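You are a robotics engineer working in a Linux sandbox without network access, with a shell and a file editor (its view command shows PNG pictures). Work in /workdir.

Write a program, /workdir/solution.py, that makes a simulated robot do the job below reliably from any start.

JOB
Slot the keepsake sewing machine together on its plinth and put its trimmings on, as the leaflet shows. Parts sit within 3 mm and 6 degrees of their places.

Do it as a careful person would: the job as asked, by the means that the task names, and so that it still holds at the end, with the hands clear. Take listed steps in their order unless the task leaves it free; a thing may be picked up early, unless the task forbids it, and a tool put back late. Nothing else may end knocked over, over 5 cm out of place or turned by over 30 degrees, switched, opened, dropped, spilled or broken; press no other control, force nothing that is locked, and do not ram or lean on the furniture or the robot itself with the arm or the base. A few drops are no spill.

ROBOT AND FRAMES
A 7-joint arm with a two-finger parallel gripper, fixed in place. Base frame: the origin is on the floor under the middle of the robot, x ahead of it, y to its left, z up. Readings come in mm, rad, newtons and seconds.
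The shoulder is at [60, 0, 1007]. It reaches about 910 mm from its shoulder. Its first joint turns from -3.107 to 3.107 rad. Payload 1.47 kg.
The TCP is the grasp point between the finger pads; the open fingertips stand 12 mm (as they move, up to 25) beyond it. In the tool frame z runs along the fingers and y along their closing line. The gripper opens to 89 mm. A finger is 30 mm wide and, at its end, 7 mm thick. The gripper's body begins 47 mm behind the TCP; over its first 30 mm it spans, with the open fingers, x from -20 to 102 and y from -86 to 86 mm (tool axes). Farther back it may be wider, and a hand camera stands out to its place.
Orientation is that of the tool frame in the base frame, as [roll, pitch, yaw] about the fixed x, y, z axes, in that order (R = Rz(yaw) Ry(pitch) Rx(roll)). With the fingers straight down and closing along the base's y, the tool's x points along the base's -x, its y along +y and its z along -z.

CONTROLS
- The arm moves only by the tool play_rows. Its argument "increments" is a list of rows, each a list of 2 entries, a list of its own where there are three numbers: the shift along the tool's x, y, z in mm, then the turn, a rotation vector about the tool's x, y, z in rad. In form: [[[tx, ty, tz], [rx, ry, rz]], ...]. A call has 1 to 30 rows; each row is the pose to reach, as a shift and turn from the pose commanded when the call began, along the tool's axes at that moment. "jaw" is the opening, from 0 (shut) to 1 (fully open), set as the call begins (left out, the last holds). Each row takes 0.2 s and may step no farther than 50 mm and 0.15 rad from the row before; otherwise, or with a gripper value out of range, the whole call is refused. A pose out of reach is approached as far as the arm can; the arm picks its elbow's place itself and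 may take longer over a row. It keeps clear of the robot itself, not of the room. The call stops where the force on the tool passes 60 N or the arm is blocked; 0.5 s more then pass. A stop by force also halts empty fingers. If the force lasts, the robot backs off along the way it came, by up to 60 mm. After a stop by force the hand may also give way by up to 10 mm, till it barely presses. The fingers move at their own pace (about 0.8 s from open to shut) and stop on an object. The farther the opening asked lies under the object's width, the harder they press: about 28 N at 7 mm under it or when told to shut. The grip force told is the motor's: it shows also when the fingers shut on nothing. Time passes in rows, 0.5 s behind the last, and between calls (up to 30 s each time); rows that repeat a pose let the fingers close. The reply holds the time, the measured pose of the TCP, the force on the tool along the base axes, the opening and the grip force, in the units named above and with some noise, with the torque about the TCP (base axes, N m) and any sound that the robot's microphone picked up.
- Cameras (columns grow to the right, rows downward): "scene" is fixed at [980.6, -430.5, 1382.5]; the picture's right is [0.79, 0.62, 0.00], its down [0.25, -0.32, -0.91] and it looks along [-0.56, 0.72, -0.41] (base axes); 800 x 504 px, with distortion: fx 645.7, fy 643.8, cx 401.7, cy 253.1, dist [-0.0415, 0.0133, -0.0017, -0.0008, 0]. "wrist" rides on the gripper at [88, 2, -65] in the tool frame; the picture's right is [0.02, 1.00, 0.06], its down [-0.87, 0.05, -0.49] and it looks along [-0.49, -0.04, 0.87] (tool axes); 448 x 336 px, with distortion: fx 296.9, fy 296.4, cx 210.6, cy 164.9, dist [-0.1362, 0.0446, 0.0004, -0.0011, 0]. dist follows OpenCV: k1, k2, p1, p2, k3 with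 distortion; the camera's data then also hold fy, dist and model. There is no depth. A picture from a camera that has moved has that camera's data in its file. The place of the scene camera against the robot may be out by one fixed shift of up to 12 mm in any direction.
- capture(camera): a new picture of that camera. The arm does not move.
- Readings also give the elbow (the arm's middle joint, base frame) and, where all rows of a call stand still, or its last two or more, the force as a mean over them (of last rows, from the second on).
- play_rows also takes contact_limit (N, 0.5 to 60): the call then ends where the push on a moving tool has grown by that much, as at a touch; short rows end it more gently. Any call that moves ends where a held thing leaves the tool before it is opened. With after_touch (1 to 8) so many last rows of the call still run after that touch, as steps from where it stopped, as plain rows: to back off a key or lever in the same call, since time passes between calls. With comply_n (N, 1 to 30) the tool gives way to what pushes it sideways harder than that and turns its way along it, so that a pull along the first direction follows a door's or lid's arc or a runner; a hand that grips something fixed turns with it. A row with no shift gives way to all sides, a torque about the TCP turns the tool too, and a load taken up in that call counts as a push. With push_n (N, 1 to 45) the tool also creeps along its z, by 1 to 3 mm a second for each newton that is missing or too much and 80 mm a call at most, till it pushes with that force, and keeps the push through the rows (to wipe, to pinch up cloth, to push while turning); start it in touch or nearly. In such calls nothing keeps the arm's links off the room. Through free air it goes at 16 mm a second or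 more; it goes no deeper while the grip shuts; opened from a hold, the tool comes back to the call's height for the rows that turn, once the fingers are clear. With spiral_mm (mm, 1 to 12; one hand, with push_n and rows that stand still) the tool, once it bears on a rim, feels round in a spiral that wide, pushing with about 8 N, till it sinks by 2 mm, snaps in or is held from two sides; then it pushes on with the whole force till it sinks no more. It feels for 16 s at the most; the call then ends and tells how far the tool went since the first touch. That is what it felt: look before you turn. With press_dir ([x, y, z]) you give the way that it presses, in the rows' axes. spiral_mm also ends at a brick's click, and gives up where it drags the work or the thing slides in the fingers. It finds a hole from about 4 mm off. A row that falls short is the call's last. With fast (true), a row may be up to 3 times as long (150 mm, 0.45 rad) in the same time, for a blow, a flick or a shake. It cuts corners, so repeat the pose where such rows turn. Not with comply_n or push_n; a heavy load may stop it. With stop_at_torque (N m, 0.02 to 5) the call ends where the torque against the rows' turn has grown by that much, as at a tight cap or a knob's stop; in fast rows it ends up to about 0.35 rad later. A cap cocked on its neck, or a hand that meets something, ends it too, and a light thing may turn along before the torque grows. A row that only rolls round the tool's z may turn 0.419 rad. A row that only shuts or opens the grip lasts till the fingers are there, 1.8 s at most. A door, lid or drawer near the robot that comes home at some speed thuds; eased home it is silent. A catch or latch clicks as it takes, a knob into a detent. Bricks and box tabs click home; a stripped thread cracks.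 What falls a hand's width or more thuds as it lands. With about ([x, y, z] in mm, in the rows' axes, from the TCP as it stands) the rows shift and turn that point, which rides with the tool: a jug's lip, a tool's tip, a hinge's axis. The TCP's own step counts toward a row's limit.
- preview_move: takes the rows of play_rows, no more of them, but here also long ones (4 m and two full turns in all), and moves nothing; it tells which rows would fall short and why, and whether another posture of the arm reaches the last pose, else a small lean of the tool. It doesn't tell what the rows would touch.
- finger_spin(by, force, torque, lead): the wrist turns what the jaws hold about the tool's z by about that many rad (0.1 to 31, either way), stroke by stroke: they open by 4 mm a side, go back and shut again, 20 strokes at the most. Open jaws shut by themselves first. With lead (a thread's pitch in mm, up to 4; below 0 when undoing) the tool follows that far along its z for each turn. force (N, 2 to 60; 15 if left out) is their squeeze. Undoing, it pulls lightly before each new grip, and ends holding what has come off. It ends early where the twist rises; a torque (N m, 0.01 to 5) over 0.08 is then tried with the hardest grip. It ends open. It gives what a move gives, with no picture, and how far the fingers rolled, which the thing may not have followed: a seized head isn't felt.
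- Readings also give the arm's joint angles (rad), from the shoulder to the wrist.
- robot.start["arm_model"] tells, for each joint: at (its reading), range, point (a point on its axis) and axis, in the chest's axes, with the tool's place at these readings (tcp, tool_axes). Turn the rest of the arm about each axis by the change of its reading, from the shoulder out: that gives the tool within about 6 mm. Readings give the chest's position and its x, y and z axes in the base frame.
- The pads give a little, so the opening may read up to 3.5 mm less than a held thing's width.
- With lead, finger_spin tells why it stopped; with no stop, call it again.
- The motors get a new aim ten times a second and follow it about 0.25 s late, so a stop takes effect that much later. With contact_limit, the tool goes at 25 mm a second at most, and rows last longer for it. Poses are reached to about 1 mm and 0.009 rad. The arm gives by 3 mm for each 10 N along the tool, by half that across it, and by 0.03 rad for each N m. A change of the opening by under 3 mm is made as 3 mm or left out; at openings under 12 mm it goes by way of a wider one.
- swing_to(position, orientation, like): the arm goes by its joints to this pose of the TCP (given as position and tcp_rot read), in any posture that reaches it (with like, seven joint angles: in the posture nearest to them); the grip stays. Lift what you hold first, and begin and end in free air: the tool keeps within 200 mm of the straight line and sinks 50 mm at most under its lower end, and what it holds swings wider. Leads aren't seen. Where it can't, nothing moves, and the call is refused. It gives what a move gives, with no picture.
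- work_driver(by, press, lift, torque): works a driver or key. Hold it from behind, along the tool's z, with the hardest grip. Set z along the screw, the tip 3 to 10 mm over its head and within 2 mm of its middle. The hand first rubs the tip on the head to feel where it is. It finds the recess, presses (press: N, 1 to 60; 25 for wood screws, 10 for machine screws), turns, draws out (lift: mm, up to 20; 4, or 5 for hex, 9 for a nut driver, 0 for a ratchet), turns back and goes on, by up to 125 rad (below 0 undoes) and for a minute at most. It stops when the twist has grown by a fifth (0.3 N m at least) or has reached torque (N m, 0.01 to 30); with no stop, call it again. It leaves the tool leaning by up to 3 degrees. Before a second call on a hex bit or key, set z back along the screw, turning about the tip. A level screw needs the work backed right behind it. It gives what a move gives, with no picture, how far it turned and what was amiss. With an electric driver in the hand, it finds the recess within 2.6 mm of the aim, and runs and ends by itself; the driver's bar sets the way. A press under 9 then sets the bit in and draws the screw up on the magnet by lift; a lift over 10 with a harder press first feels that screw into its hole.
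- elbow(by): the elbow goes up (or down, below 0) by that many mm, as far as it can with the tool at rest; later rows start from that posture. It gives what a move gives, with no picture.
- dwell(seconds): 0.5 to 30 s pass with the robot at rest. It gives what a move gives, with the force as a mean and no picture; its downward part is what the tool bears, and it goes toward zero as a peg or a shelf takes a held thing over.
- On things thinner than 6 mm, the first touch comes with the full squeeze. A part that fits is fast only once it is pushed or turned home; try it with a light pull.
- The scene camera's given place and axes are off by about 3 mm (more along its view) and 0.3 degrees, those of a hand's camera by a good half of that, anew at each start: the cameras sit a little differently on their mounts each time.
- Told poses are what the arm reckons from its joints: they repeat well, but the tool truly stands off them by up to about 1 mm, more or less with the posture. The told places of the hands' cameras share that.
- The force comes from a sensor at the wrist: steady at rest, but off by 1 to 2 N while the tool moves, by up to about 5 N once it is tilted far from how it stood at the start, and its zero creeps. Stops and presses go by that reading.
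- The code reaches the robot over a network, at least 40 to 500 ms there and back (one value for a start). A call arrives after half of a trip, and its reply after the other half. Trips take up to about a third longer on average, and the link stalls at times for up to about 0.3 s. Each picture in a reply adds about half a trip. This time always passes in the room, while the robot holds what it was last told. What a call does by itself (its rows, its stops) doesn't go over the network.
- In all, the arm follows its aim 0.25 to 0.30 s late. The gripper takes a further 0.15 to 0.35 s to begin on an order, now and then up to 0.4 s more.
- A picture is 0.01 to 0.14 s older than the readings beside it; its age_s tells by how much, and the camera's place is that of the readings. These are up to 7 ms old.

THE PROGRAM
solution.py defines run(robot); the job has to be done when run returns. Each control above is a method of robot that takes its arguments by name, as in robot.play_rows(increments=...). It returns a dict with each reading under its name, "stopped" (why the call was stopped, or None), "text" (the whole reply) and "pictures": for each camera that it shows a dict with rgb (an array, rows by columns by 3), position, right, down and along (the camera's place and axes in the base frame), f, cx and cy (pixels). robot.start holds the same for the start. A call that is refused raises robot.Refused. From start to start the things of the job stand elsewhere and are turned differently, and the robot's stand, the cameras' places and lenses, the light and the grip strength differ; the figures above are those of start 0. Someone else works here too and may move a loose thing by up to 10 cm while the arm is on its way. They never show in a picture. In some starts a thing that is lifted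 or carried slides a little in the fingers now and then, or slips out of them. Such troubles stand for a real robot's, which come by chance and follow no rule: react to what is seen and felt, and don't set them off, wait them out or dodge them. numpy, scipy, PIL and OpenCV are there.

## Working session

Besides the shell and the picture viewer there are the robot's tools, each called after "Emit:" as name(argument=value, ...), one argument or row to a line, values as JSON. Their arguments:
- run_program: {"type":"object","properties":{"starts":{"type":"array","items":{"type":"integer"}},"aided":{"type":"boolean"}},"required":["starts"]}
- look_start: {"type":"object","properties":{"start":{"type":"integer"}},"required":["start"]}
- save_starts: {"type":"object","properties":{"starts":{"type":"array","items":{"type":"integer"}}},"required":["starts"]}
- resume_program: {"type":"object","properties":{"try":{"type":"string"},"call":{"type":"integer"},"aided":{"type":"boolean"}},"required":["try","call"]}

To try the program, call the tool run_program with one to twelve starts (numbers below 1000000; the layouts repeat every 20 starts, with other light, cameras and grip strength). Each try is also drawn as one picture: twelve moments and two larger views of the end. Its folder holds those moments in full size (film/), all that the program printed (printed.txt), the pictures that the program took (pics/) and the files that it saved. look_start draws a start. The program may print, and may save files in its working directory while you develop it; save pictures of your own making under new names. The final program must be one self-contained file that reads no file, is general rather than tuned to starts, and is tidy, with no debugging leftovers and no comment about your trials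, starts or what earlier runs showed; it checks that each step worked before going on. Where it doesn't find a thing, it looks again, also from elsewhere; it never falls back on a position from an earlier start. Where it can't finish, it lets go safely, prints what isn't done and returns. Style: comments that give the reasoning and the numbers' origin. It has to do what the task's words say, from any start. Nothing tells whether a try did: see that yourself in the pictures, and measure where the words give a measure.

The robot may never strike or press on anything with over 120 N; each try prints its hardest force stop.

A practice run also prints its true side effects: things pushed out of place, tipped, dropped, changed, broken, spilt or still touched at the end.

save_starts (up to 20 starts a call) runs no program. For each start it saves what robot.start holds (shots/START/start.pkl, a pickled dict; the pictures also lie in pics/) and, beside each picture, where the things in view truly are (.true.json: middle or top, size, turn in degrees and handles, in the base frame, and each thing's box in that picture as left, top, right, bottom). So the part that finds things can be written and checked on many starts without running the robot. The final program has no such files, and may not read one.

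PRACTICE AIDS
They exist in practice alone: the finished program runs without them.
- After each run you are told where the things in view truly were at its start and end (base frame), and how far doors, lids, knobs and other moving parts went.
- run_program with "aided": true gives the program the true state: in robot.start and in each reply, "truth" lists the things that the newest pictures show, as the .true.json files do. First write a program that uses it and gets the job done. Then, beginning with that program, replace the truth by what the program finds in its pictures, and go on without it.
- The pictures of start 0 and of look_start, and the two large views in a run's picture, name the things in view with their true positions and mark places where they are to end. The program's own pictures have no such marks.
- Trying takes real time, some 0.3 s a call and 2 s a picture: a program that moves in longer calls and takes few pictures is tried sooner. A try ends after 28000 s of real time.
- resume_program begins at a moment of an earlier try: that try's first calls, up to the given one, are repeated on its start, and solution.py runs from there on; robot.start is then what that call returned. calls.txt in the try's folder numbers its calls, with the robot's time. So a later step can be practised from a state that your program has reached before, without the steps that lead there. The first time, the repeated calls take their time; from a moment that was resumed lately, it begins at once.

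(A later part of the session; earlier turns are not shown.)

```bash
cd /workdir; cat src/40_bench.py
```

```text
# ---------------------------------------------- the table and what stands on it

TABLE_HEIGHT = 740.0      # an ordinary table; only the first search begins there
FOUND = 0.22              # support of a true match; bare table or another thing gives under 0.15
SURE = 0.4                # support at which no better match is looked for
HEADROOM = 14.0           # kept over everything on the way
LITTER = 20.0             # height of small things that may stand unnoticed on the table
SHOVE = 115.0             # someone may move a thing by up to 10 cm
LEFTMOST = 1.75           # bearing beyond which the arm meets the robot's own post
TABLE_PLACES = [(-280, 20), (-250, -160), (200, -170), (260, 40)]      # with the plinth, they cover this kit's end of the table
DECK_OVER = np.pi - 0.66  # upside down, the deck rests on one edge and its pins: atan(18 / 23) short of half a turn


def lying(part):
    """The tilts in which a part comes to rest on a flat top."""
    if part.round:
        return [pose(turn=(0, angle, 0)) for angle in (0, np.pi / 2, np.pi)]
    angle = np.pi / 2 if part.kind.slots else DECK_OVER
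    return [pose(turn=(way * angle, 0, 0)) for way in (0, 1, -1)]


def leaning(part):
    """Tilts in steps of about 0.35 rad, for a part that leans on something."""
    return [pose(turn=(0, tilt, 0)) @ upright(yaw=spin) for tilt in np.linspace(0, np.pi, 11)
            for spin in np.linspace(0, 2 * np.pi / len(part.kind.twins), 1 + int(18 * np.sin(tilt) / len(part.kind.twins)), endpoint=False)]


class Bench:
    """Knows where things are, keeps that up to date, and moves the hand about over them."""

    def __init__(self, robot):
        self.robot, self.arm = robot, Arm(robot)
        self.cameras = {name: Camera(picture, name == "wrist") for name, picture in robot.start["pictures"].items()}
        self.level = TABLE_HEIGHT
        self.plinth = Body("plinth", PLINTH, scale=0.96, colour="wood")
        self.stand, self.rest = Body("parts stand", STAND, colour="teal"), Body("rest", REST, scale=0.93, colour="grey")
        self.leaflets, self.bare = [], None   # this kit's leaflet and its neighbour; the map of the bare table
        self.parts = [Part(*step) for step in STEPS]
        self.machine = [self.plinth]          # and the parts that sit in their places

    def things(self, *but):
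        return [thing for thing in [self.plinth, self.stand, self.rest, *self.leaflets, *self.parts]
                if thing.pose is not None and thing not in but]

    def view(self, name, picture):
        return View(self.cameras[name], picture, self.arm.hand(round(self.arm.gap)).at(self.arm.pose))

    def look(self, name="wrist"):
        if name == "wrist":
            self.arm.settle()
        return self.view(name, self.robot.capture(camera=name)["pictures"][name])

    # ......................................................... getting about

    def terrain(self, *but):
        """A function that tells how far points must rise to keep their headroom, also sideways."""
        heights = np.full((800, 800), self.level + LITTER, np.float32)

        def cells(points):
            return tuple((points[:, :2] / CELL + 400.5).astype(int).clip(0, 799).T)

        for thing in self.things(*but):
            skin = thing.skin()
            np.maximum.at(heights, cells(skin), skin[:, 2])
        heights = cv2.dilate(heights, cv2.getStructuringElement(cv2.MORPH_ELLIPSE, (9, 9))) + HEADROOM
        return lambda points: (heights[cells(points)] - points[:, 2]).max()

    def wall_room(self, points):
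        """How far the points keep in front of the leaflet's back, some 8 mm behind which the wall begins."""
        return min((leaflet.scale * leaflet.high[1] - apply(inv(leaflet.pose), points)[:, 1].max()
                    for leaflet in self.leaflets[:1]), default=np.inf)

    def allowed(self, hand, points):
        """The nearest pose that is within reach and keeps the points (tool frame) off the wall."""
        lack = HEADROOM - self.wall_room(apply(hand, points))
        return self.arm.within_reach(pose(-lack * self.leaflets[0].pose[:3, 1]) @ hand if lack > 0 else hand, 40)

    def way(self, target, turn, points, rise, low):
        """Poses that lead over the terrain to the target, with that turn about the vertical."""
        start = self.arm.pose
        course = [start] + [self.allowed(place, points) for place in self.arm.course(start, target, 10, turn, 0.06)]
        needed = np.array([place[2, 3] + rise(apply(place, points)) for place in course])
        lowest = min(start[2, 3], target[2, 3]) if low else [place[2, 3] for place in course]
        needed = np.maximum(ndimage.maximum_filter1d(needed, 3), lowest)
        needed[[0, -1]] = np.maximum(needed[[0, -1]], (start[2, 3], target[2, 3]))
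        needed = np.minimum(np.maximum.accumulate(needed), np.maximum.accumulate(needed[::-1])[::-1])
        return [raised(place, height - place[2, 3]) for place, height in zip(course, needed)]

    def travel(self, target, load=None):
        """Take the hand, and the part in it, to the target or as low over it as is free all round.

        A part is never carried higher than need be.  The hand turns the long way round where the joints call for it.
        """
        arm, rise = self.arm, self.terrain(load)
        points = arm.skin(round(arm.gap))
        if load:
            points = np.vstack([points, apply(inv(arm.pose), load.skin())])
        for last_try in (False, True):
            turn = wrap(yaw_of(target) - yaw_of(arm.pose))
            way = self.way(target, turn, points, rise, bool(load))
            if arm.overrun(way):
                others = [self.way(target, turn + extra, points, rise, bool(load)) for extra in (-2 * np.pi, 2 * np.pi)]
                way = min([way, *others], key=arm.overrun)
            try:
                arm.go(way, 20 if load else 35)
                break
            except OutOfReach:
                if last_try:
                    raise
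                arm.lift_elbow(False)
        arm.lift_elbow(not load and rise(apply(arm.pose, points)) < -70)

    def viewpoint(self, point, heading, distance, lean=0.0):
        """The hand's pose that sets its camera on the point, from `heading` off the arm's bearing."""
        hand = hand_pose((0, 0, 0), self.arm.bearing(point) + heading, lean)
        hand[:3, 3] = point - apply(hand @ self.arm.mount, (0, -0.1 * distance, distance))      # above the fingers in the picture
        return hand

    def look_from(self, place):
        with suppress(OutOfReach):       # a picture from nearby will do
            self.travel(place)
        return self.look()

    def look_round(self, thing, count, distance=200):
        """Pictures of a thing from the free sides on which least of it is hidden."""
        arm, skin, rise, options = self.arm, thing.skin(max(6, round(thing.radius / 8))), self.terrain(), []
        points = arm.skin(round(arm.gap))
        for heading, lean in itertools.product(np.linspace(-2.5, 2.5, 11), (0.45, 0.1, -0.25, -0.6)):
            hand = self.viewpoint(thing.middle, heading, distance, lean)
            aim = unit((hand @ arm.mount)[:3, 3] - thing.middle)
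            hand = self.allowed(pose(aim * max(0, rise(apply(hand, points)))) @ hand, points)
            hand = raised(hand, max(0, rise(apply(hand, points))))
            if (angles := arm.joints_for(hand)) is not None:
                eye = (hand @ arm.mount)[:3, 3]
                side = unit(eye - thing.middle)
                hidden = np.any([other.hides(skin, eye, 0) for other in [arm.hand(round(arm.gap)).at(hand), *self.things(thing)]], axis=0)
                # A thing leaves the picture 0.4 rad off the aim; flat views show the table poorly.
                cost = 3 * hidden.mean() + norm(eye - thing.middle) / 150 + 10 * max(0, norm(side - aim) - 0.2) + 2 * max(0, 0.75 - side[2])
                options.append((cost + arm.strain(hand), hand, side, angles[6]))
        views = []
        for _ in range(count):
            _, hand, side, _ = min(options, key=lambda option: option[0] + 0.12 * abs(option[3] - arm.state["joint angles"][6]))
            views.append(self.look_from(hand))
            options = [(cost + 4 * max(0, 0.7 - norm(other - side)), place, other, roll) for cost, place, other, roll in options]
        return views

    def overviews(self, *places):
        """Pictures from high up of places on the table, given as (x, y) from the middle of the leaflet's foot."""
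        patches = [Body("patch", STAND, self.leaflets[0].frame(x, y, BOARD / 2), 0.6) for x, y in places]
        return [self.look_round(patch, 1, 360)[0] for patch in patches]

    # ......................................................... the first look

    def survey(self):
        """Find everything, and measure the kit's scale, the table's height and the cameras' errors."""
        plinth, wrist, scene = self.plinth, self.cameras["wrist"], self.cameras["scene"]
        views = self.find_plinth()
        # Seen from all sides, the plinth shows up the camera's error.  At 260 mm the fingers clear the stand's plates.
        close = [self.viewpoint(plinth.middle, heading, 260, lean) for heading, lean in ((2.2, 0), (0.8, -0.4), (-0.8, -0.4), (-2.2, 0))]
        views += [self.look_from(raised(hand, max(0, self.level + 150 - hand[2, 3]))) for hand in close]
        views += self.overviews(*TABLE_PLACES[1:])
        for reach in (10, 4):
            refine([plinth], views, [], UNSURE, 0.03, {wrist: (2, 2, 3, 0.004, 0.004, 0.004)}, reach)
        plinth.pose = upright(*plinth.pose[:3, 3], yaw_of(plinth.pose))
        self.level = plinth.lowest
        self.find_leaflets(views)
        self.map_table(views)
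        for thing in [self.stand, *self.parts]:
            thing.scale = plinth.scale
        self.find_stand(views)
        self.find_standing([*self.parts, self.rest], views)
        # The sides are alike.  The nearer one goes first, since the hand may have to lean over its slot for the other.
        sides = [part for part in self.things() if part.solids is SIDE]
        for side, place in zip(sides, sorted((side.pose for side in sides), key=lambda place: self.arm.radius(place[:3, 3]))):
            side.pose = place

        overview = self.look("scene")
        shifts = np.array(list(itertools.product(np.arange(-20, 21, 2), np.arange(-20, 21, 2), [0]))) @ overview.pose[:3, :3].T
        scene.fix = pose((plinth.middle - best_shift(plinth, [overview], shifts, 4)[1].middle) @ overview.pose[:3, :3])
        refine(self.things(*self.leaflets, self.rest), [overview], [], FIXED, 0, {scene: (5, 5, 10, 0.006, 0.006, 0.006)})

    def find_plinth(self):
        """Sweep the camera over each place where the first pictures show wood, till plinth and leaflet are seen."""
        arm, plinth, top = self.arm, self.plinth, [TABLE_HEIGHT + BOARD]
        first = [self.view(*picture) for picture in self.robot.start["pictures"].items()]
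        for spot, heading in itertools.product(blobs(plinth, first, [], arm.shoulder, 800, top, 3), (2.0, -2.0)):
            bearings = np.minimum(arm.bearing(spot) + np.array([0.65, 0.25, -0.15, -0.55]), LEFTMOST)
            arc_points = [apply(upright(*arm.shoulder[:2], TABLE_HEIGHT, bearing), (530, 0, 0)) for bearing in bearings]      # at mid reach
            views = [self.look_from(self.viewpoint(point, heading, 400)) for point in arc_points]
            found, share = search(plinth, views, [], blobs(plinth, views, [], spot, 400, top, 2), ONE_WAY, UNSURE)
            if share > 1.5 * FOUND:
                plinth.pose, self.level = found.pose, found.lowest
                self.find_leaflets(views)
                if self.leaflets:
                    return views
        raise Setback("the plinth and its leaflet are nowhere to be seen")

    def find_leaflets(self, views):
        """The leaflet marks out the table and the wall, and serves as a white card."""
        if leaflet := find_leaflet(views, self.level, self.plinth.middle, self.arm.bearing(self.plinth.middle)):
            # Another kit's leaflet stands in line with it, after a gap of a third of its width.
            self.leaflets = [leaflet, Body("leaflet", LEAFLET, leaflet.frame(-590, -15, 0), 1.1)]
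            paper = paper_tint(leaflet, views)
            for camera in self.cameras.values():
                camera.paper = paper

    def find_stand(self, views):
        """The teal sides give the grey stand away, and tell its back."""
        stand, others = self.stand, self.things()
        spots = blobs(stand, views, others, self.plinth.middle, 500, [self.level + 60], 2)
        found, share = search(stand, views, others, spots, ONE_WAY, FLAT, self.level, 85)
        if share > FOUND:
            teal = min(apply(inv(found.pose), spots), key=norm)
            stand.pose = self.rested(found) @ TWO_WAYS[int(teal[1] < 0)]

    def map_table(self, views):
        points = grid((*self.plinth.middle[:2], self.level), 480)
        self.bare = points, overhead(views, "table", points)[0].max(axis=0) > 0.7

    def table_share(self, spots):
        """How much of the 75 mm square round each spot is table, bare or not."""
        points, bare = self.bare
        column, row = np.rint((spots - points[0, 0])[:, :2] / CELL).astype(int).clip(0, len(bare) - 1).T
        return ndimage.uniform_filter(ndimage.binary_fill_holes(bare).astype(float), 25)[row, column]

    def free_slots(self, part):
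        places = [self.stand.frame(*slot) @ way for slot in part.kind.slots for way in TWO_WAYS if self.stand.pose is not None]
        return [place for place in places if all(norm(other.pose[:3, 3] - place[:3, 3]) > 20 for other in self.things(part))]

    def standing_matches(self, thing, views):
        """Matches for a plate in the stand's slots, or for a small thing on the table, the likeliest first."""
        others = self.things()
        if thing is not self.rest and thing.kind.slots:
            yield best_fit([thing.at(place) for place in self.free_slots(thing)], views, others, FLAT)
            return
        spots = blobs(thing, views, others, self.plinth.middle, 450, [self.level + 15], 60)
        # A part may stand at the table's edge; for the rest, that grey edge itself would pass.
        for spot in spots[self.table_share(spots) > (0.6 if thing is self.rest else 0.1)][:16]:
            if thing is self.rest:            # it lies on either side, and has a size of its own
                yield search(thing, views, others, [spot], [np.eye(4), ON_EDGE], FLAT, self.level, growth=0.08)
            elif thing.solids is DECK:        # it may lean on the rest
                yield search(thing, views, others, [spot], ONE_WAY, FREE)
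            else:
                yield search(thing, views, others, [spot], ONE_WAY, FLAT, self.level)

    def find_standing(self, things, views):
        for thing in sorted(things, key=lambda thing: thing.colour == "silver"):       # the rest's end would pass for the thimble
            best, most = None, FOUND
            for found, share in self.standing_matches(thing, views):
                if share > most:
                    best, most = found, share
                if most > SURE:
                    break
            if best:
                thing.pose, thing.scale = self.rested(best), best.scale

    # ......................................................... keeping track

    def rested(self, thing):
        """The thing's pose, laid true where it all but lies flat on the table or a board."""
        axis = np.abs(thing.pose[2, :3]).argmax()
        turn = np.cross(thing.pose[:3, axis] * np.sign(thing.pose[2, axis]), UP)
        if norm(turn) > (0.15 if thing.round else 0.05):
            return thing.pose
        flat = thing.at(about(thing.middle, turn) @ thing.pose)
        gap = min((level - flat.lowest for level in (self.level, self.plinth.pose[2, 3])), key=abs)
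        return raised(flat.pose, gap) if abs(gap) < 2.5 else thing.pose

    def track(self, thing, views):
        """Correct a thing's pose from new pictures; False if it is not there."""
        standing = tilt_of(thing.pose) < 0.03
        found, share = best_fit([thing.at(thing.pose)], views, self.things(thing), FLAT if standing else FREE)
        if share > FOUND:
            thing.pose = found.pose if standing else self.rested(found)
        return share > FOUND

    def track_machine(self, views):
        """The plinth is loose and gives way a little at each part; False if it is not there."""
        twins, others = [body.at(body.pose) for body in self.machine], self.things(*self.machine)
        refine(twins, views, others, (5, 5, 0.3, 0, 0, 0.1), reach=10)
        there = support(twins, views, others) > FOUND
        if there:
            self.move_machine(twins[0].pose)
        return there

    def move_machine(self, place):
        motion = place @ inv(self.plinth.pose)
        for body in self.machine:
            body.pose = motion @ body.pose

    def find_machine(self, views):
        """Look for the plinth and what is on it, as one thing, round where it was."""
        plinth, others = self.plinth, self.things(*self.machine)
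        solids = PLINTH + [solid.moved(upright(*part.seat)) for part in self.machine[1:] for solid in part.solids]
        whole = Body("machine", solids, plinth.pose, plinth.scale)
        found, share = search(whole, views, others, [whole.middle], ONE_WAY, FLAT, self.level, SHOVE)
        if share < FOUND:
            raise Setback("the plinth is nowhere to be seen")
        self.move_machine(found.pose)

    def take_stock(self):
        """After a surprise: look over the whole table again.  Returns the pictures."""
        stand = self.stand
        self.arm.set_gap(WIDEST)
        views = self.overviews(*TABLE_PLACES) + self.look_round(self.plinth, 2, 330)
        self.map_table(views)
        if not self.track_machine(views):
            self.find_machine(views)
        if stand.pose is None:
            self.find_stand(views)
        elif not self.track(stand, views):
            found, share = search(stand, views, self.things(stand, *self.parts), [stand.middle], ONE_WAY, FLAT, self.level, SHOVE)
            if share > FOUND:
                stand.pose = self.rested(found) @ TWO_WAYS[int(found.pose[:3, 0] @ stand.pose[:3, 0] < 0)]
        loose = [thing for thing in [*self.parts, self.rest] if thing not in self.machine]
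        for thing in loose:
            if thing.pose is not None and not self.track(thing, views):
                thing.pose = None
        self.find_standing([thing for thing in loose if thing.pose is None], views)
        return views

    def free_spot(self, part):
        """A bare, roomy place on the table near the part and within easy reach; its y axis points away from the robot."""
        points, bare = self.bare
        bare = bare.copy()
        for thing in self.things(part):
            for height in (8, 40):
                bare[bare] = thing.distance(points[bare] + height * UP) > 2
        room = ndimage.distance_transform_edt(bare) * CELL
        merit = np.minimum(room, part.radius + 45) - 0.03 * norm(points - part.middle, axis=2) - 0.1 * abs(self.arm.radius(points) - 450)
        spot = points.reshape(-1, 3)[merit.argmax()]
        return Body("table", REST, upright(*spot, self.arm.bearing(spot) - np.pi / 2))

    def identify(self, part, views, centre):
        """The best match for a part that lies anyhow round a place: (the part there, its support)."""
        others, top = self.things(part), self.plinth.pose[2, 3]

        def merit(fit):
            found, share = fit
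            if not share:
                return 0
            gaps = [found.lowest - self.level] + [other.distance(found.skin()).min() for other in others if other not in self.leaflets]
            return share * (gaps[0] > -4 and min(gaps) < 4)       # it neither floats nor sinks into the table

        spots = blobs(part, views, others, centre, 100, self.level + np.arange(5, 130, 8), 3)
        fits = [best_fit([part.at(place) for place in [self.plinth.frame(*part.seat), *self.free_slots(part)]], views, others, FLAT)]
        fits += [search(part, views, others, spots, lying(part), FREE, level) for level in (self.level, top)]
        if max(map(merit, fits)) < SURE:
            fits.append(search(part, views, others, spots[:2], leaning(part), FREE))
        best = max(fits, key=merit)
        return best[0], merit(best)

    def hunt(self, part, near, overviews):
        """Look closely for a part at the places given, then wherever the overviews show its colour.  Returns the pictures of it."""
        spots, best = [np.r_[spot[:2], self.level + BOARD] for spot in near], (FOUND, None, None)
        if overviews:
            coloured = blobs(part, overviews, self.things(part), self.plinth.middle, 480, self.level + np.arange(5, 130, 12), 40)
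            rise = self.terrain(*self.leaflets)
            coloured = [spot for spot in coloured[self.table_share(coloured) > 0.1] if rise(spot[None]) > -part.radius][:6]
            spots += sorted(coloured, key=lambda spot: norm(spot - spots[-1]))
        while spots and best[0] < 0.8 * SURE:
            part.pose = pose(spots[0])            # to be kept clear of meanwhile
            views = self.look_round(part, 3, 190 + part.radius)
            found, share = self.identify(part, views, spots[0])
            best = max(best, (share, found, views), key=lambda match: match[0])
            spots = [spot for spot in spots if norm((spot - spots[0])[:2]) > 50]
        part.pose = best[1] and self.rested(best[1])
        if part.pose is None:
            raise Setback(f"the {part.name} is nowhere to be seen")
        return best[2]
```

```bash
cd /workdir; cat src/25_sight.py src/27_search.py
```

```text
# ---------------------------------------------------------------------- sight

# Tints as (log R/G, log B/G), less that of the leaflet's paper: this takes out shadows and colour cast.
# Colours that are not listed (dark, black, walnut) are told by being darker than their surroundings.
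TINTS = {"paper": (0, 0), "grey": (-0.03, 0.05), "silver": (-0.015, 0.01), "cream": (0.05, -0.11), "wood": (0.18, -0.3),
         "beech": (0.16, -0.27), "gold": (0.2, -0.6), "yellow": (0.19, -1.25), "teal": (-0.58, 0.06),
         "red": (0.85, 0), "pink": (0.49, 0.15), "plush": (0.59, 0.24), "purple": (0.28, 0.55)}
PAPER = (0.135, -0.145)       # the paper's usual tint against the blue table, till it is measured
FLAT = (5, 5, 0.3, 0.003, 0.003, 0.1)        # leeway of a pose (shift, turn) for a thing that stands on a known level
UNSURE = (8, 8, 8, 0.003, 0.003, 0.1)       # the same on a level yet to be found
FREE = (8, 8, 8, 0.25, 0.25, 0.25)
FIXED = (0, 0, 0, 0, 0, 0)


def camera_pose(picture):
    axes = np.array([picture["right"], picture["down"], picture["along"]]).T
    return pose(picture["position"], Rotation.from_matrix(axes).as_rotvec())


def tint_of(picture):
    logs = np.log(cv2.GaussianBlur(picture["rgb"].astype(np.float32), (0, 0), 0.7) + 6)
    return logs[..., ::2] - logs[..., 1:2], logs.mean(axis=2)


def compressed(tint):
    """Strong tints vary far more than pale ones; on this scale they vary by 0.2 (grey) to 0.5 (red)."""
    tint = np.asarray(tint, np.float32)
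    return unit(tint) * np.arcsinh(norm(tint, axis=-1, keepdims=True) / 0.1)


def sample(image, pixels):
    pixels = pixels.astype(np.float32)
    return cv2.remap(image, pixels[..., 0], pixels[..., 1], cv2.INTER_LINEAR, borderMode=cv2.BORDER_REPLICATE)


class Camera:
    """What is learnt about a camera: the tints of table and paper in it, and the error of its told pose."""

    def __init__(self, picture, on_hand):
        self.fix, self.on_hand, self.paper = np.eye(4), on_hand, PAPER
        tint, brightness = tint_of(picture)
        tint = tint[brightness > np.log(70)]
        counts, *bins = np.histogram2d(*tint.T, bins=100, range=[(-0.5, 0.5)] * 2)
        counts = ndimage.gaussian_filter(counts, 1)
        peaks = np.argwhere((counts == ndimage.maximum_filter(counts, 5)) & (counts > 0.001 * len(tint)))
        bluest = max(bins[0][peaks] + 0.005, key=lambda peak: peak[1] - peak[0])
        self.table_tint = np.median(tint[norm(tint - bluest, axis=1) < 0.03], axis=0)


class View:
    """One picture, with the hand as it stood then."""

    def __init__(self, camera, picture, hand):
        self.camera, self.told, self.hand = camera, camera_pose(picture), hand
        self.focal, self.centre = np.array([picture["f"], picture["fy"]]), np.array([picture["cx"], picture["cy"]])
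        self.lens = picture["dist"]
        tint, self.brightness = tint_of(picture)
        self.tint = tint - camera.table_tint
        self.size = np.array(self.brightness.shape[::-1])
        # Edges are located in channels that are linear in RGB, where blur does not shift them.
        red, green, blue = cv2.split(cv2.GaussianBlur(picture["rgb"].astype(np.float32), (0, 0), 0.6))
        self.channels = cv2.merge([(red + green + blue) / 3, 1.5 * (red - green), 1.5 * (blue - green)])
        self.maps = {}

    @property
    def pose(self):
        return self.told @ self.camera.fix

    @property
    def eye(self):
        return self.pose[:3, 3]

    def pixel_size(self, point):
        return norm(point - self.eye) / self.focal[0]

    def project(self, points):
        local = apply(inv(self.pose), points)
        x, y = np.moveaxis(np.clip(local[..., :2] / np.maximum(local[..., 2:], 1), -1.4, 1.4), -1, 0)
        k1, k2, p1, p2, k3 = self.lens
        r2 = x * x + y * y
        gain = 1 + r2 * (k1 + r2 * (k2 + r2 * k3))
        return self.centre + self.focal * np.stack([x * gain + 2 * p1 * x * y + p2 * (r2 + 2 * x * x),
                                                    y * gain + 2 * p2 * x * y + p1 * (r2 + 2 * y * y)], axis=-1)

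    def frames(self, pixels):
        return np.all((pixels > 3) & (pixels < self.size - 4), axis=-1)

    def sees(self, points, things):
        seen = self.frames(self.project(points))
        for thing, margin in {self.hand: 1.0, **dict.fromkeys(things, -0.3)}.items():
            seen[seen] = ~thing.hides(points[seen], self.eye, margin)
        return seen

    def likeness(self, colour):
        """How well each pixel fits a colour, from 0 to 1."""
        key = colour, self.camera.paper
        if key not in self.maps:
            if colour in TINTS or colour == "table":
                tint = compressed(np.add(TINTS[colour], self.camera.paper) if colour in TINTS else (0, 0))
                miss = np.sum((compressed(self.tint) - tint) ** 2, axis=2) / max(0.75, 0.6 * norm(tint) - 0.4) ** 2
                self.maps[key] = 1 / (1 + miss) ** 2
            else:
                self.maps[key] = 1 - np.exp(self.brightness - cv2.dilate(self.brightness, np.ones((13, 13))))
        return self.maps[key]

    def edges(self, bodies, spacing):
        """Points on the bodies' edges, about `spacing` pixels apart, with directions and colours."""
        runs = []
        for body in bodies:
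            step = 2 ** (round(2 * np.log2(spacing * self.pixel_size(body.middle))) / 2)
            runs += [(apply(place, points), along @ place[:3, :3].T, np.tile([left, right or ""], (len(points), 1)))
                     for solid, place in body.placed()
                     for points, along, left, right in solid.edges(apply(inv(place), self.eye), step) if left]
        return [np.vstack(column) for column in zip(*runs)]

    def leftward(self, points, along):
        return unit(self.project(points + 0.1 * along) - self.project(points))[..., ::-1] * (1, -1)

    def agreement(self, left, right, colours):
        """How well the picture shows each edge's two colours at pixels (edges x tries x 2) on its two sides."""
        own, other = np.ones((2, 2, *left.shape[:2]), np.float32)
        for side, (here, there) in enumerate([(left, right), (right, left)]):
            for colour in set(colours[:, side]) - {""}:
                rows = colours[:, side] == colour
                own[side, rows], other[side, rows] = (sample(self.likeness(colour), at[rows]) for at in (here, there))
        return np.clip((own - other).sum(axis=0) + 0.4 * own[0] * own[1], 0, 1)


class Matches:
    """The visible model edges in a view, each with the picture's edges that lie across it."""

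    def __init__(self, view, bodies, others, reach):
        points, along, colours = view.edges(bodies, 3)
        seen = view.sees(points, [*bodies, *others])
        self.view, self.points = view, points[seen]
        self.pixels, self.normals = view.project(self.points), view.leftward(self.points, along[seen])
        self.offsets = self.weights = np.zeros((0, 1))
        if not seen.any():
            return
        steps = np.arange(-reach - 1.5, reach + 1.6, 0.5)
        normals = self.normals[:, None]
        lines = self.pixels[:, None] + steps[:, None] * normals
        strips = [sample(view.channels, lines + k * normals[..., ::-1] * (1, -1)) for k in (-1, 0, 1)]
        profile = np.mean(strips, axis=0)
        across = norm(profile[:, 4:] + profile[:, 3:-1] - profile[:, 1:-3] - profile[:, :-4], axis=2) / 3
        aslant = norm(strips[2] - strips[0], axis=2)[:, 3:-3] / 2
        before, peak, after = across[:, :-2], across[:, 1:-1], across[:, 2:]
        self.offsets = steps[3:-3] + np.clip(0.25 * (after - before) / np.maximum(2 * peak - before - after, 1e-6), -0.25, 0.25)
        faint = 1.5 + 0.012 * profile[:, 3:-3, 0]         # slope of grain and of soft shadows, in grey levels a pixel
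        strength = (peak >= before) * (peak > after) * peak ** 2 / (peak ** 2 + 3 * aslant ** 2 + faint ** 2)
        fitting = view.agreement(lines[:, 3:-3] + 1.8 * normals, lines[:, 3:-3] - 1.8 * normals, colours[seen])
        self.weights = strength * np.sqrt(fitting)

    def misses(self, points, blur):
        """For the points as they now lie: how far off the likeliest edge is, in pixels, and how sure that is."""
        gaps = self.offsets - np.sum((self.view.project(points) - self.pixels) * self.normals, axis=1)[:, None]
        weights = self.weights * np.exp(-0.5 * (gaps / blur) ** 2)
        best = np.arange(len(gaps)), weights.argmax(axis=1)
        return gaps[best], weights[best]


def refine(bodies, views, others, leeway, growth=0.0, cameras=None, reach=5, axes=np.eye(3)):
    """Move the bodies as one till their edges meet the pictures' edges (robust Gauss-Newton).

    `leeway` (along `axes`), `growth` and the leeways in `cameras` are the expected errors of the
    bodies' pose, of their scale and of the cameras' poses.  `reach` is the first search width in pixels.
    """
    cameras = cameras or {}
    spread = np.concatenate([leeway, [growth], *cameras.values()])
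    total = np.zeros(len(spread))
    for blur in (reach / 2, reach / 3, 1.2, 0.8):
        matches = [Matches(view, bodies, others, 2 * blur + 1) for view in views]
        in_model = [apply(inv(bodies[0].pose), m.points) / bodies[0].scale for m in matches]
        # The fingers tie the hand's camera to the hand, also along the tool, which turning the hand cannot.
        fingers = [Matches(view, [view.hand], [], 2 * blur + 1) for view in views if view.camera in cameras and view.camera.on_hand]
        for _ in range(4):
            pivot = bodies[0].middle
            normal, pull = np.eye(len(spread)), -total
            for match, model_points in itertools.zip_longest(matches + fingers, in_model):
                view, points = match.view, match.points if match in fingers else bodies[0].point(model_points)
                misses, weights = match.misses(points, blur)
                nudged = view.project(points + 0.01 * np.eye(3)[:, None]) - view.project(points)
                slope = np.sum(nudged * match.normals, axis=2).T / 0.01
                columns = [slope @ axes, np.cross(points - pivot, slope) @ axes,
                           np.sum(slope * (points - bodies[0].pose[:3, 3]), axis=1, keepdims=True)]
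                for camera in cameras:
                    frame = -view.pose[:3, :3] * (camera is view.camera)
                    columns += [slope @ frame, np.cross(points - view.eye, slope) @ frame]
                jacobian = np.hstack(columns) * spread
                jacobian[:, :7] *= match in matches
                weighted = jacobian.T * weights / blur ** 2
                normal, pull = normal + weighted @ jacobian, pull + weighted @ misses
            step = np.linalg.solve(normal, pull)
            total, step = total + step, step * spread
            motion = pose(axes @ step[:3]) @ about(pivot, axes @ step[3:6])
            for body in bodies:
                body.pose, body.scale = motion @ body.pose, body.scale * (1 + step[6])
            for camera, change in zip(cameras, step[7:].reshape(-1, 6)):
                camera.fix = camera.fix @ pose(change[:3], change[3:])


def support(bodies, views, others):
    """The share of the bodies' visible edges that the pictures bear out; 0 if hardly any are visible."""
    matches = [Matches(view, bodies, others, 2) for view in views]
    weights = np.concatenate([match.misses(match.points, 0.9)[1] for match in matches])
    return weights.sum() / (len(weights) + 10)

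# ------------------------------------------------------------- finding things

CELL = 3.0            # grid of the overhead maps


def grid(centre, reach):
    steps = np.arange(-reach, reach, CELL)
    return np.stack(np.meshgrid(steps, steps, 0.0), axis=-1)[:, :, 0] + centre


def overhead(views, colour, points):
    """For each view: the colour's likeness at the points, and which of them are in the picture."""
    pixels = [view.project(points) for view in views]
    framed = np.array([view.frames(at) for view, at in zip(views, pixels)])
    return framed * [sample(view.likeness(colour), at) for view, at in zip(views, pixels)], framed


def blobs(body, views, others, centre, reach, heights, count):
    """The places that look most like a patch of the body's colour and size from all the views."""
    points = np.array([grid((*centre[:2], height), reach) for height in heights])
    width = 0.3 * body.radius / CELL
    response = []
    for layer in points:
        likeness, framed = overhead(views, body.colour, layer)
        mean = likeness.sum(axis=0) / (framed.sum(axis=0) + 0.5)
        response.append(cv2.GaussianBlur(mean, (0, 0), width) - cv2.GaussianBlur(mean, (0, 0), 2.5 * width))
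    response = np.array(response)
    peaks = (response == ndimage.maximum_filter(response, (5, 9, 9))) & (response > 0.1 * response.max())
    spots = points[peaks][np.argsort(-response[peaks])]
    return spots[np.any([view.sees(spots, others) for view in views], axis=0)][:count]


def attitudes(body, tilts, step):
    """Each of the tilts at headings that move the body's rim by `step` mm from one to the next."""
    headings = np.linspace(0, 2 * np.pi, int(2 * np.pi * body.radius / step), endpoint=False)
    return [upright(yaw=yaw) @ tilt for tilt in tilts for yaw in headings[:1 if body.round and abs(tilt[2, 2]) > 0.999 else None]]


def best_shift(body, views, shifts, step):
    """The body at that one of the shifts where its outline agrees best with the colours, and how well."""
    total, count = np.zeros(len(shifts)), 0
    for view in views:
        middle, size = view.project(body.middle), view.pixel_size(body.middle)
        if view.frames(middle):
            points, along, colours = view.edges([body], 1.5 * step / size)
            at = view.project(points)[:, None] + view.project(body.middle + shifts) - middle
            aside = view.leftward(points, along)[:, None] * max(1.5, 0.6 * step / size)
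            total, count = total + view.agreement(at + aside, at - aside, colours).sum(axis=0), count + len(points)
    return total.max() / (count + 20), body.at(pose(shifts[total.argmax()]) @ body.pose)


def possible(body, others):
    """Things do not stand inside one another; a plate in the stand is a quarter within its outline."""
    return body.overlap(others) < 0.4


def best_fit(guesses, views, others, leeway, **options):
    """Refine each guess; returns the one that is borne out best, and its support."""
    for guess in guesses:
        refine([guess], views, others, leeway, **options)
    fits = [(guess, support([guess], views, others) * possible(guess, others)) for guess in guesses]
    return max(fits, key=lambda fit: fit[1], default=(None, 0))


def search(body, views, others, spots, tilts, leeway, level=None, reach=None, growth=0.0):
    """Try the body in all attitudes within reach of the spots, resting on the level if one is given.

    A coarse pass picks the promising poses, a fine pass tries their neighbours, and the best are refined.
    """
    def best_of(guesses, step, count, keep):
        across = np.arange(-count, count + 1)
        shifts = step * np.array(list(itertools.product(across, across, across[abs(across) < 2] if level is None else [0])))
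        if level is not None:
            guesses = [guess.at(raised(guess.pose, level - guess.lowest)) for guess in guesses]
        rated = sorted((best_shift(guess, views, shifts, step) for guess in guesses), key=lambda guess: -guess[0])
        return list(itertools.islice((guess for _, guess in rated if possible(guess, others)), keep))

    fine = np.clip(0.08 * body.radius, 2, 5)
    turned = [body.at(attitude) for attitude in attitudes(body, tilts, 3 * fine)]
    rough = best_of([twin.at(pose(spot - twin.middle) @ twin.pose) for twin in turned for spot in spots],
                    2 * fine, round((reach or 0.55 * body.radius) / (2 * fine)), 30 + len(tilts) // 2)
    nudges = 1.2 * fine / body.radius * np.array([(0, 0, 0), UP, -UP] + [*np.eye(3)[:2], *-np.eye(3)[:2]] * (level is None))
    near = [guess.at(about(guess.middle, nudge) @ guess.pose) for guess in rough for nudge in nudges]
    return best_fit(best_of(near, fine, 2, 10 + len(tilts) // 8), views, others, leeway, growth=growth)


def find_leaflet(views, level, near, bearing):
    """The leaflet, as the longest straight border of the table behind the plinth."""
    points = grid((*near[:2], level), 480)
    table = overhead(views, "table", points)[0].max(axis=0).astype(np.float32)
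    middle = len(table) // 2
    lines = []
    for yaw in bearing - np.pi / 2 + np.arange(-0.7, 0.7, 0.01):
        turned = cv2.warpAffine(table, cv2.getRotationMatrix2D((middle, middle), np.degrees(yaw), 1), table.shape) > 0.5
        behind = ndimage.maximum_filter1d(turned, 21, axis=0, origin=-10)
        border = (turned[:-2] & ~behind[2:])[middle:middle + 100, middle - 80:middle + 80]
        lines.append((border.sum(axis=1).max(), yaw, middle + 1 + border.sum(axis=1).argmax(), turned))
    length, yaw, row, turned = max(lines, key=lambda line: line[0])
    if length * CELL < 120:
        return None
    # It ends where the table shows again just behind its foot.
    stretches = ndimage.label(~turned[row + 3])[0]
    left, right = (np.flatnonzero(stretches == np.bincount(stretches, turned[row - 2])[1:].argmax() + 1)[[0, -1]] - middle) * CELL
    place = upright(*near[:2], level, yaw) @ upright((left + right) / 2, (row - middle) * CELL)
    # Its shadows blur those ends, so the sheet's own edges have the last word.
    guesses = [Body("leaflet", LEAFLET, place @ upright(shift), scale) for shift in np.arange(-36, 37, 12) for scale in (0.94, 1, 1.06)]
    return best_fit(guesses, views, [], FLAT, growth=0.04, reach=10)[0]



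def paper_tint(leaflet, views):
    """The tint of the brighter half of what is pale on the leaflet's face."""
    face = leaflet.point(apply(SHEET.place, SHEET.skin(8)))
    pale = [[*PAPER, 0]]
    for view in views:
        seen = sample(np.dstack([view.tint, view.brightness]), view.project(face)[None])[0, view.sees(face, [])]
        pale += seen[norm(seen[:, :2], axis=1) < 0.3].tolist()
    pale.sort(key=lambda pixel: pixel[2])
    return tuple(np.median(pale[len(pale) // 2:], axis=0)[:2])
```

```bash
cd /workdir; cat src/20_kit.py src/30_arm.py
```

```text
# -------------------------------------------------------------------- the kit
# Outlines measured in rectified close-up pictures, for a plinth of 170 x 100.  The whole kit
# shares one scale, which is measured on the plinth.  A part's origin lies where it bears on its seat.

PLATE = 4.0           # thickness of all the flat parts
BOARD = 16.0          # thickness of the plinth and of the parts stand
SLOT = 2.2            # half the width of a slot or notch


def notch(x, mouth, end):
    """Corners of a notch with its 2 x 4 lead-in, in anticlockwise order of the plate's outline."""
    way = np.sign(end - mouth)
    half = [(SLOT + 2, mouth), (SLOT, mouth + 4 * way), (SLOT, end)]
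    return [(x - way * dx, z) for dx, z in half] + [(x + way * dx, z) for dx, z in half[::-1]]


def tab(x0, x1):
    return [(x0, 0), (x0, -9.5), (x0 + 1.5, -11), (x1 - 1.5, -11), (x1, -9.5), (x1, 0)]


def slot(x, y, length):
    return rectangle(x - length / 2 - 0.2, x + length / 2 + 0.2, y - SLOT, y + SLOT)


def peg(radius, foot, shoulder, tip_radius, top, x, y):
    return Turned([(radius, foot, "walnut"), (radius, shoulder, "walnut"), (tip_radius, top, "walnut"), (0, top)], x, y)


def spool(thread):
    return [Turned([(0, 0, "dark"), (2.7, 0, "beech"), (9.1, 0, "beech"), (8.5, 2, thread),
                    (9.1, 22, "beech"), (2.7, 22, "dark"), (0, 22)])]


PLINTH = [
    Slab(rectangle(-85, 85, -50, 50), BOARD, upright(z=-BOARD / 2), "wood",
         holes=[slot(x, y, length) for x, length in ((-40, 20), (35, 34)) for y in (2, 26)] + [slot(0, -34, 28)]),
    peg(6.5, 0, 6, 2.7, 12, 60, -28), peg(2.5, 0, 7, 1, 9, -60, -28)]
SIDE = [Slab(
    outline((-62, 0), *tab(-50, -30), *tab(18, 52), (62, 0), (62, 12, 3), (56, 12, 3), (56, 56, 5), (76, 56, 4),
            (76, 76, 4), *notch(67, 76, 66), (56, 76, 3), (56, 82, 3), (34, 82), (34, 86), (32, 88), (12, 88), (10, 86),
            (10, 82), (-29.5, 82), (-32.5, 84), *notch(-46, 84, 72), (-60, 84, 3), (-60, 38, 3), (-48, 38), (-48, 21),
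            (-54, 21), (-54, 17), (-44, 17), (-44, 38), (-32, 38, 3), (-32, 56, 4), (22, 56, 5), (22, 12, 5), (-62, 12, 3)),
    PLATE, ON_EDGE, "teal", "cream")]
HEAD_PLATE = [Slab(
    outline((-23, -14), *notch(-12, -14, 0), *notch(12, -14, 0), (23, -14), (23, 28, 12), (-23, 28, 12)),
    PLATE, ON_EDGE, "pink", "cream")]
WHEEL = [Slab(
    outline(*notch(-12, -18, 0)[1:], *notch(12, -18, 0)[:-1], *arc(0, 4, 26, -0.93, np.pi + 0.93)),
    PLATE, ON_EDGE, "black", "cream",
    marks=[(arc(0, 4, 23), "gold", "black"), (arc(0, 4, 20.5), "black", "gold")])]
SIGN = [Slab(
    outline((-27, 0, 8), *tab(-14, 14), (27, 0, 8), (27, 30, 8), (-27, 30, 8)), PLATE, ON_EDGE, "red", "cream")]
DECK = [
    Slab(rectangle(-27, 27, -23, 23), PLATE, upright(z=PLATE / 2), "cream", holes=[slot(0, -12, 24), slot(0, 12, 24)]),
    peg(2, 4, 19.5, 0.7, 22, -15, 0), peg(2, 4, 19.5, 0.7, 22, 15, 0)]
THIMBLE = [Turned([(0, 0, "dark"), (7.2, 0, "silver"), (9.2, 0, "silver"), (8.4, 3, "silver"), (7.6, 18, "silver"),
                   (6.6, 20.2, None), (6.1, 21, "silver"), (0, 21)])]
PINCUSHION = [Turned([(0, 0, "dark"), (3.3, 0, "beech"), (14.5, 0, "beech"), (14.5, 12, "plush"), (15.8, 15, "plush"),
                      (14.9, 19.5, "plush"), (12.1, 23.4, "plush"), (7.8, 26.2, "plush"), (0, 27.5)])]
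STAND = [Slab(rectangle(-80, 80, -100, 100), BOARD, upright(z=-BOARD / 2), "grey")]
REST = [Slab(rectangle(-40, 40, -8.3, 8.3), 13, upright(), "grey")]
# The leaflet's sheet leans back by 20 degrees on a prop, which all but touches the wall.
SHEET = Slab(rectangle(-210, 210, 0, 300), 2, pose((0, 0.7, 4.8), (np.radians(70), 0, 0)), "paper")
LEAFLET = [SHEET, Slab(outline((2, 0), (146, 0), (146, 283), (105, 283)), 416, ACROSS)]

# Turns that leave a part looking the same.
ONE_WAY = [np.eye(4)]
TWO_WAYS = [np.eye(4), HALF_TURN]
ANY_WAY = [upright(yaw=k * np.pi / 24) for k in range(48)]
EITHER_END = ANY_WAY + [turn @ pose((0, 0, 22), (0, np.pi, 0)) for turn in ANY_WAY]

# Where a part can be pinched: the point (x, z) between the pads, the way they close (across its
# faces, along its x axis or along its height) and its width there.  The first pinch is the best.
FACES, ENDS, TALL = np.eye(4), upright(yaw=np.pi / 2), ON_EDGE
Kind = namedtuple("Kind", "solids colour twins pinches slots", defaults=[()])      # slots: its places in the stand
KINDS = {
    "side": Kind(SIDE, "teal", ONE_WAY, [(14, 69, FACES, PLATE), (-10, 73, FACES, PLATE), (39, 34, ENDS, 34), (42, 69, FACES, PLATE),
                                         (-8, 69, TALL, 26), (-46, 46, ENDS, 28), (0, 6, FACES, PLATE), (-6, 41, TALL, 82)],
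                 [(0, 78, 0), (0, 28, 0)]),
    "head plate": Kind(HEAD_PLATE, "pink", TWO_WAYS, [(0, 22, FACES, PLATE), (0, 8, ENDS, 46), (0, 7, TALL, 42), (0, 4, FACES, PLATE)],
                       [(-44, -25, 2), (42, -25, 2)]),
    "hand wheel": Kind(WHEEL, "gold", TWO_WAYS, [(0, 26, FACES, PLATE), (0, 4, ENDS, 52), (0, 6, TALL, 48), (0, 4, FACES, PLATE)],
                       [(-44, -25, 6), (42, -25, 6)]),
    "heart sign": Kind(SIGN, "red", TWO_WAYS, [(0, 16, ENDS, 54), (0, 22, FACES, PLATE), (0, 9.5, TALL, 41), (0, 6, FACES, PLATE)],
                       [(0, -78, 0)]),
    "spool deck": Kind(DECK, "cream", TWO_WAYS, [(0, 14, ENDS, 34), (0, 2, ENDS, 54), (0, 2, FACES, 46)]),
    "yellow spool": Kind(spool("yellow"), "yellow", EITHER_END, [(0, 13, ENDS, 18)]),
    "purple spool": Kind(spool("purple"), "purple", EITHER_END, [(0, 13, ENDS, 18)]),
    "thimble": Kind(THIMBLE, "silver", ANY_WAY, [(0, 12, ENDS, 17.5)]),
    "pincushion": Kind(PINCUSHION, "plush", ANY_WAY, [(0, 13, ENDS, 31.5)]),
}

# The leaflet's steps 2 to 7 (step 1 is the plinth itself): the part, its seat on the plinth as
# (x, y, z, yaw), and how far above its seat it first meets its slot, notch or pin.
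STEPS = [
    ("side", (0, 26, 0, 0), 11),
    ("side", (0, 2, 0, 0), 11),
    ("head plate", (-46, 14, 72, np.pi / 2), 26),
    ("hand wheel", (67, 14, 66, np.pi / 2), 28),
    ("spool deck", (22, 14, 82, 0), 6),
    ("yellow spool", (7, 14, 86, 0), 18),
    ("purple spool", (37, 14, 86, 0), 18),
    ("thimble", (60, -28, 0, 0), 12),
    ("pincushion", (-60, -28, 0, 0), 9),
    ("heart sign", (0, -34, 0, 0), 11),
]


class Part(Body):
    def __init__(self, name, seat, entry):
        self.kind, self.seat, self.entry = KINDS[name], seat, entry
        super().__init__(name, self.kind.solids, colour=self.kind.colour)


# ------------------------------------------------------------ the arm and hand

WIDEST = 89.0

# The hand as traced in the cameras' pictures: its body in the tool frame, a finger from the middle of its pad's tip.
PALM = [Slab(outline((-20, -47), (-38, -150), (-38, -300), (38, -300), (38, -150), (30, -47)), 100, ON_EDGE),
        Slab(rectangle(-57, -30, -120, -80), 32, ON_EDGE)]
FINGER = [Slab(outline((-15, -38), (15, -38), (15, 0, 3), (-15, 0, 3)), 7, upright(y=3.7) @ ON_EDGE, "black"),
          Slab(rectangle(-10, 10, -38, -9), 6, upright(y=10) @ ON_EDGE)]


class Setback(Exception):
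    """A step did not work out; the text says how."""


class OutOfReach(Setback):
    """The arm did not get where it was sent."""


def fingertip(gap):
    """How far the tips stand beyond the TCP: they swing on 55 mm links, from 12 (open) to 25."""
    return 12 + np.sqrt(55 ** 2 - (gap / 2 - 9) ** 2) - 42


@lru_cache(maxsize=None)
def fingers(gap):
    half, tip = gap / 2, fingertip(gap)
    knuckle = np.array([52 + 0.78 * half, -41 - 0.55 * half])
    links = outline((half + 1, tip - 38), (min(half + 1, 15), -47), (45, -85), knuckle - (0, 9), knuckle, (half + 17, tip - 38))
    one = [solid.moved(upright(0, half, tip)) for solid in FINGER] + [Slab(links, 30, ACROSS)]
    return one + [solid.moved(HALF_TURN) for solid in one]


class Arm:
    """The robot's moves, its reach and the shape of its hand."""

    def __init__(self, robot):
        self.robot, self.state = robot, robot.start
        model, chest = robot.start["arm_model"], np.array(robot.start["chest position"])
        self.points, self.axes, self.zeros = chest + model["point"], np.array(model["axis"]), model["at"]
        self.ranges = np.array(model["range"])
        self.tool = pose(chest + model["tcp"], Rotation.from_matrix(np.array(model["tool_axes"]).T).as_rotvec())
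        self.shoulder, elbow, wrist = self.points[[1, 3, 5]]
        self.span, self.wrist = norm(elbow - self.shoulder) + norm(wrist - elbow), apply(inv(self.tool), wrist)
        self.home = self.pose
        self.mount = inv(self.pose) @ camera_pose(robot.start["pictures"]["wrist"])
        camera = apply(self.mount, (0, 0, -15))[::2]
        self.bracket = [Slab(rectangle(-15, 15, -15, 15), 30, self.mount @ upright(z=-15)),
                        Slab(outline((35, -116), (35, -128), camera - (0, 6), camera + (0, 6)), 14, ON_EDGE)]

    @property
    def pose(self):
        return pose(self.state["position"], Rotation.from_euler("xyz", self.state["tcp_rot"]).as_rotvec())

    @property
    def gap(self):
        return self.state["finger_gap"]

    @lru_cache(maxsize=None)
    def hand(self, gap):
        """The hand in the tool frame, at an opening in whole mm."""
        return Body("hand", PALM + self.bracket + fingers(gap), np.eye(4))

    @lru_cache(maxsize=None)
    def skin(self, gap):
        return np.vstack([apply(solid.place, solid.skin(7 if solid in PALM else 4)) for solid in self.hand(gap).solids])

    def slack(self, target):
        """How much farther the arm could stretch at this pose."""
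        shoulder = apply(inv(target), self.shoulder)
        return self.span - np.hypot(norm(shoulder[:2]) - norm(self.wrist[:2]), shoulder[2] - self.wrist[2])

    def within_reach(self, target, rise):
        """The pose, drawn towards the robot till it can be reached, also `rise` higher."""
        inward = pose(-apply(upright(yaw=self.bearing(target[:3, 3])), (2, 0, 0)))
        for _ in range(150):
            if min(self.slack(target), self.slack(raised(target, rise))) > 8:
                break
            target = inward @ target
        return target

    def nearer(self, angles, target, elbow_free):
        """One damped Newton step of the joints towards a pose; also tells the error before it, 300 mm to the rad."""
        moved, lines = np.eye(4), []
        for point, axis, change in zip(self.points, self.axes, angles - self.zeros):
            lines.append((apply(moved, point), moved[:3, :3] @ axis))
            moved = moved @ about(point, axis * change)
        reached = moved @ self.tool
        error = np.r_[target[:3, 3] - reached[:3, 3], 300 * turn_of(target @ inv(reached))]
        jacobian = np.array([np.r_[np.cross(axis, reached[:3, 3] - point), 300 * axis] for point, axis in lines]).T
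        jacobian[:, 2] *= elbow_free
        step = np.linalg.solve(jacobian.T @ jacobian + 100 * np.eye(7), jacobian.T @ error)
        return angles + step * 0.4 / max(0.4, np.abs(step).max()), norm(error)

    def joints_for(self, target):
        """Joint angles that reach the pose with the elbow on top, or None."""
        bearing = self.bearing(target[:3, 3])
        angles = np.array([bearing, 0.3, 0, 1.8, 0, 1.0, wrap(bearing - yaw_of(target))])
        for _ in range(30 if self.slack(target) > 4 else 0):
            angles, error = self.nearer(angles, target, False)
            if error < 1:
                return np.r_[angles[:6], wrap(angles[6])]
        return None

    def overrun(self, course):
        """How far a joint would come into the last 0.05 rad of its range; the robot too moves them as little as it can."""
        angles, worst = np.array(self.state["joint angles"]), 0
        low, high = np.minimum(self.ranges[:, 0] + 0.05, angles - 0.02), np.maximum(self.ranges[:, 1] - 0.05, angles + 0.02)
        for place in course:
            angles, _ = self.nearer(angles, place, True)
            worst = max(worst, *(low - angles), *(angles - high))
        return worst

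    def strain(self, target):
        """0 for an easy pose; grows near the last joint's stops, the robot's column, a stretched arm and a twisted wrist."""
        angles = self.joints_for(target)
        if angles is None:
            return np.inf
        nearest = self.radius(apply(target, [self.mount[:3, 3], self.wrist * UP])).min()
        excess = np.array([abs(angles[6]) - 2.8, 280 - nearest, 15 - self.slack(target), abs(angles[4]) - 1.6])
        return float(np.maximum(excess, 0) @ (4, 0.04, 0.3, 3))

    def bearing(self, point):
        return np.arctan2(point[1] - self.shoulder[1], point[0] - self.shoulder[0])

    def radius(self, points):
        return norm((points - self.shoulder)[..., :2], axis=-1)

    @staticmethod
    def course(start, target, step, turn=None, turn_step=0.12):
        """Evenly spaced poses that end at the target."""
        if turn is None:
            turn = wrap(yaw_of(target) - yaw_of(start))
        rest = turn_of(inv(upright(yaw=turn) @ start) @ target)
        shift = target[:3, 3] - start[:3, 3]
        count = int(max(norm(shift) / step, (abs(turn) + norm(rest)) / turn_step)) + 1
        poses = []
        for share in np.arange(1, count + 1) / count:
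            poses.append(upright(yaw=turn * share) @ start @ pose(turn=rest * share))
            poses[-1][:3, 3] = start[:3, 3] + shift * share
        return poses

    def play(self, poses, **options):
        """Go through the poses; returns why the robot stopped, or None.

        Rows are reckoned from the measured pose, so each move takes out the lag that the last one left.
        """
        for first in range(0, len(poses), 24):       # 24 rows turn by less than half a turn
            steps = [inv(self.pose) @ place for place in poses[first:first + 24]]
            try:
                self.state = self.robot.play_rows(increments=[[step[:3, 3].tolist(), turn_of(step).tolist()] for step in steps], **options)
            except self.robot.Refused as refusal:       # the last call fell short of where this one begins
                raise OutOfReach("the arm fell short") from refusal
            if self.state["stopped"]:
                return self.state["stopped"]
        return None

    def go(self, stations, step):
        """Move through free air by way of the stations, `step` mm a row."""
        fine = [place for start, end in zip([self.pose, *stations], stations) for place in self.course(start, end, step / 8, None, 0.02)]
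        rows = [self.pose]
        for place, following in zip(fine, fine[1:]):
            ahead = inv(rows[-1]) @ following
            if norm(ahead[:3, 3]) > step or norm(turn_of(ahead)) > 0.125:
                rows.append(place)
        if stopped := self.play(rows[1:] + fine[-1:]):
            raise Setback(stopped)
        if norm(self.pose[:3, 3] - stations[-1][:3, 3]) > 6:
            raise OutOfReach("the arm fell short")

    def feel(self, target, way, force):
        """Come slowly at the target along a line till the push has grown by `force`; returns how far short the hand ends."""
        start = pose(way * (way @ (self.pose - target)[:3, 3])) @ target
        stopped = self.play(self.course(start, target, 2.5), contact_limit=force)
        if stopped and "force" not in stopped:
            raise Setback(stopped)
        short = (self.pose - target)[:3, 3]
        if not stopped and norm(short) > 1.2:       # the arm is left sprung; later rows would carry that on
            self.play([pose(short) @ self.pose])
        return norm(short)

    def settle(self):
        """The arm creeps on by a millimetre after a move, which a picture's age would turn into an error."""
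        self.state = self.robot.dwell(seconds=0.5)

    def lift_elbow(self, in_free_air):
        """The arm lets its elbow wander sideways as the hand turns, till the first or the last joint runs out."""
        _, upper_arm, swing, *_, roll = self.state["joint angles"]
        if abs(swing) > (0.15 if abs(roll) > 2.85 else 0.6) and upper_arm > 0.15:
            self.state = self.robot.elbow(by=200)
        # With the upper arm upright the elbow can go no higher; then only a move by the joints unwinds it.
        if abs(self.state["joint angles"][2]) > 1 and in_free_air and (angles := self.joints_for(self.pose)) is not None:
            with suppress(self.robot.Refused):
                self.state = self.robot.swing_to(position=self.state["position"], orientation=self.state["tcp_rot"], like=angles.tolist())

    def set_gap(self, gap):
        self.play([self.pose], jaw=float(np.clip(gap / WIDEST, 0, 1)))
```

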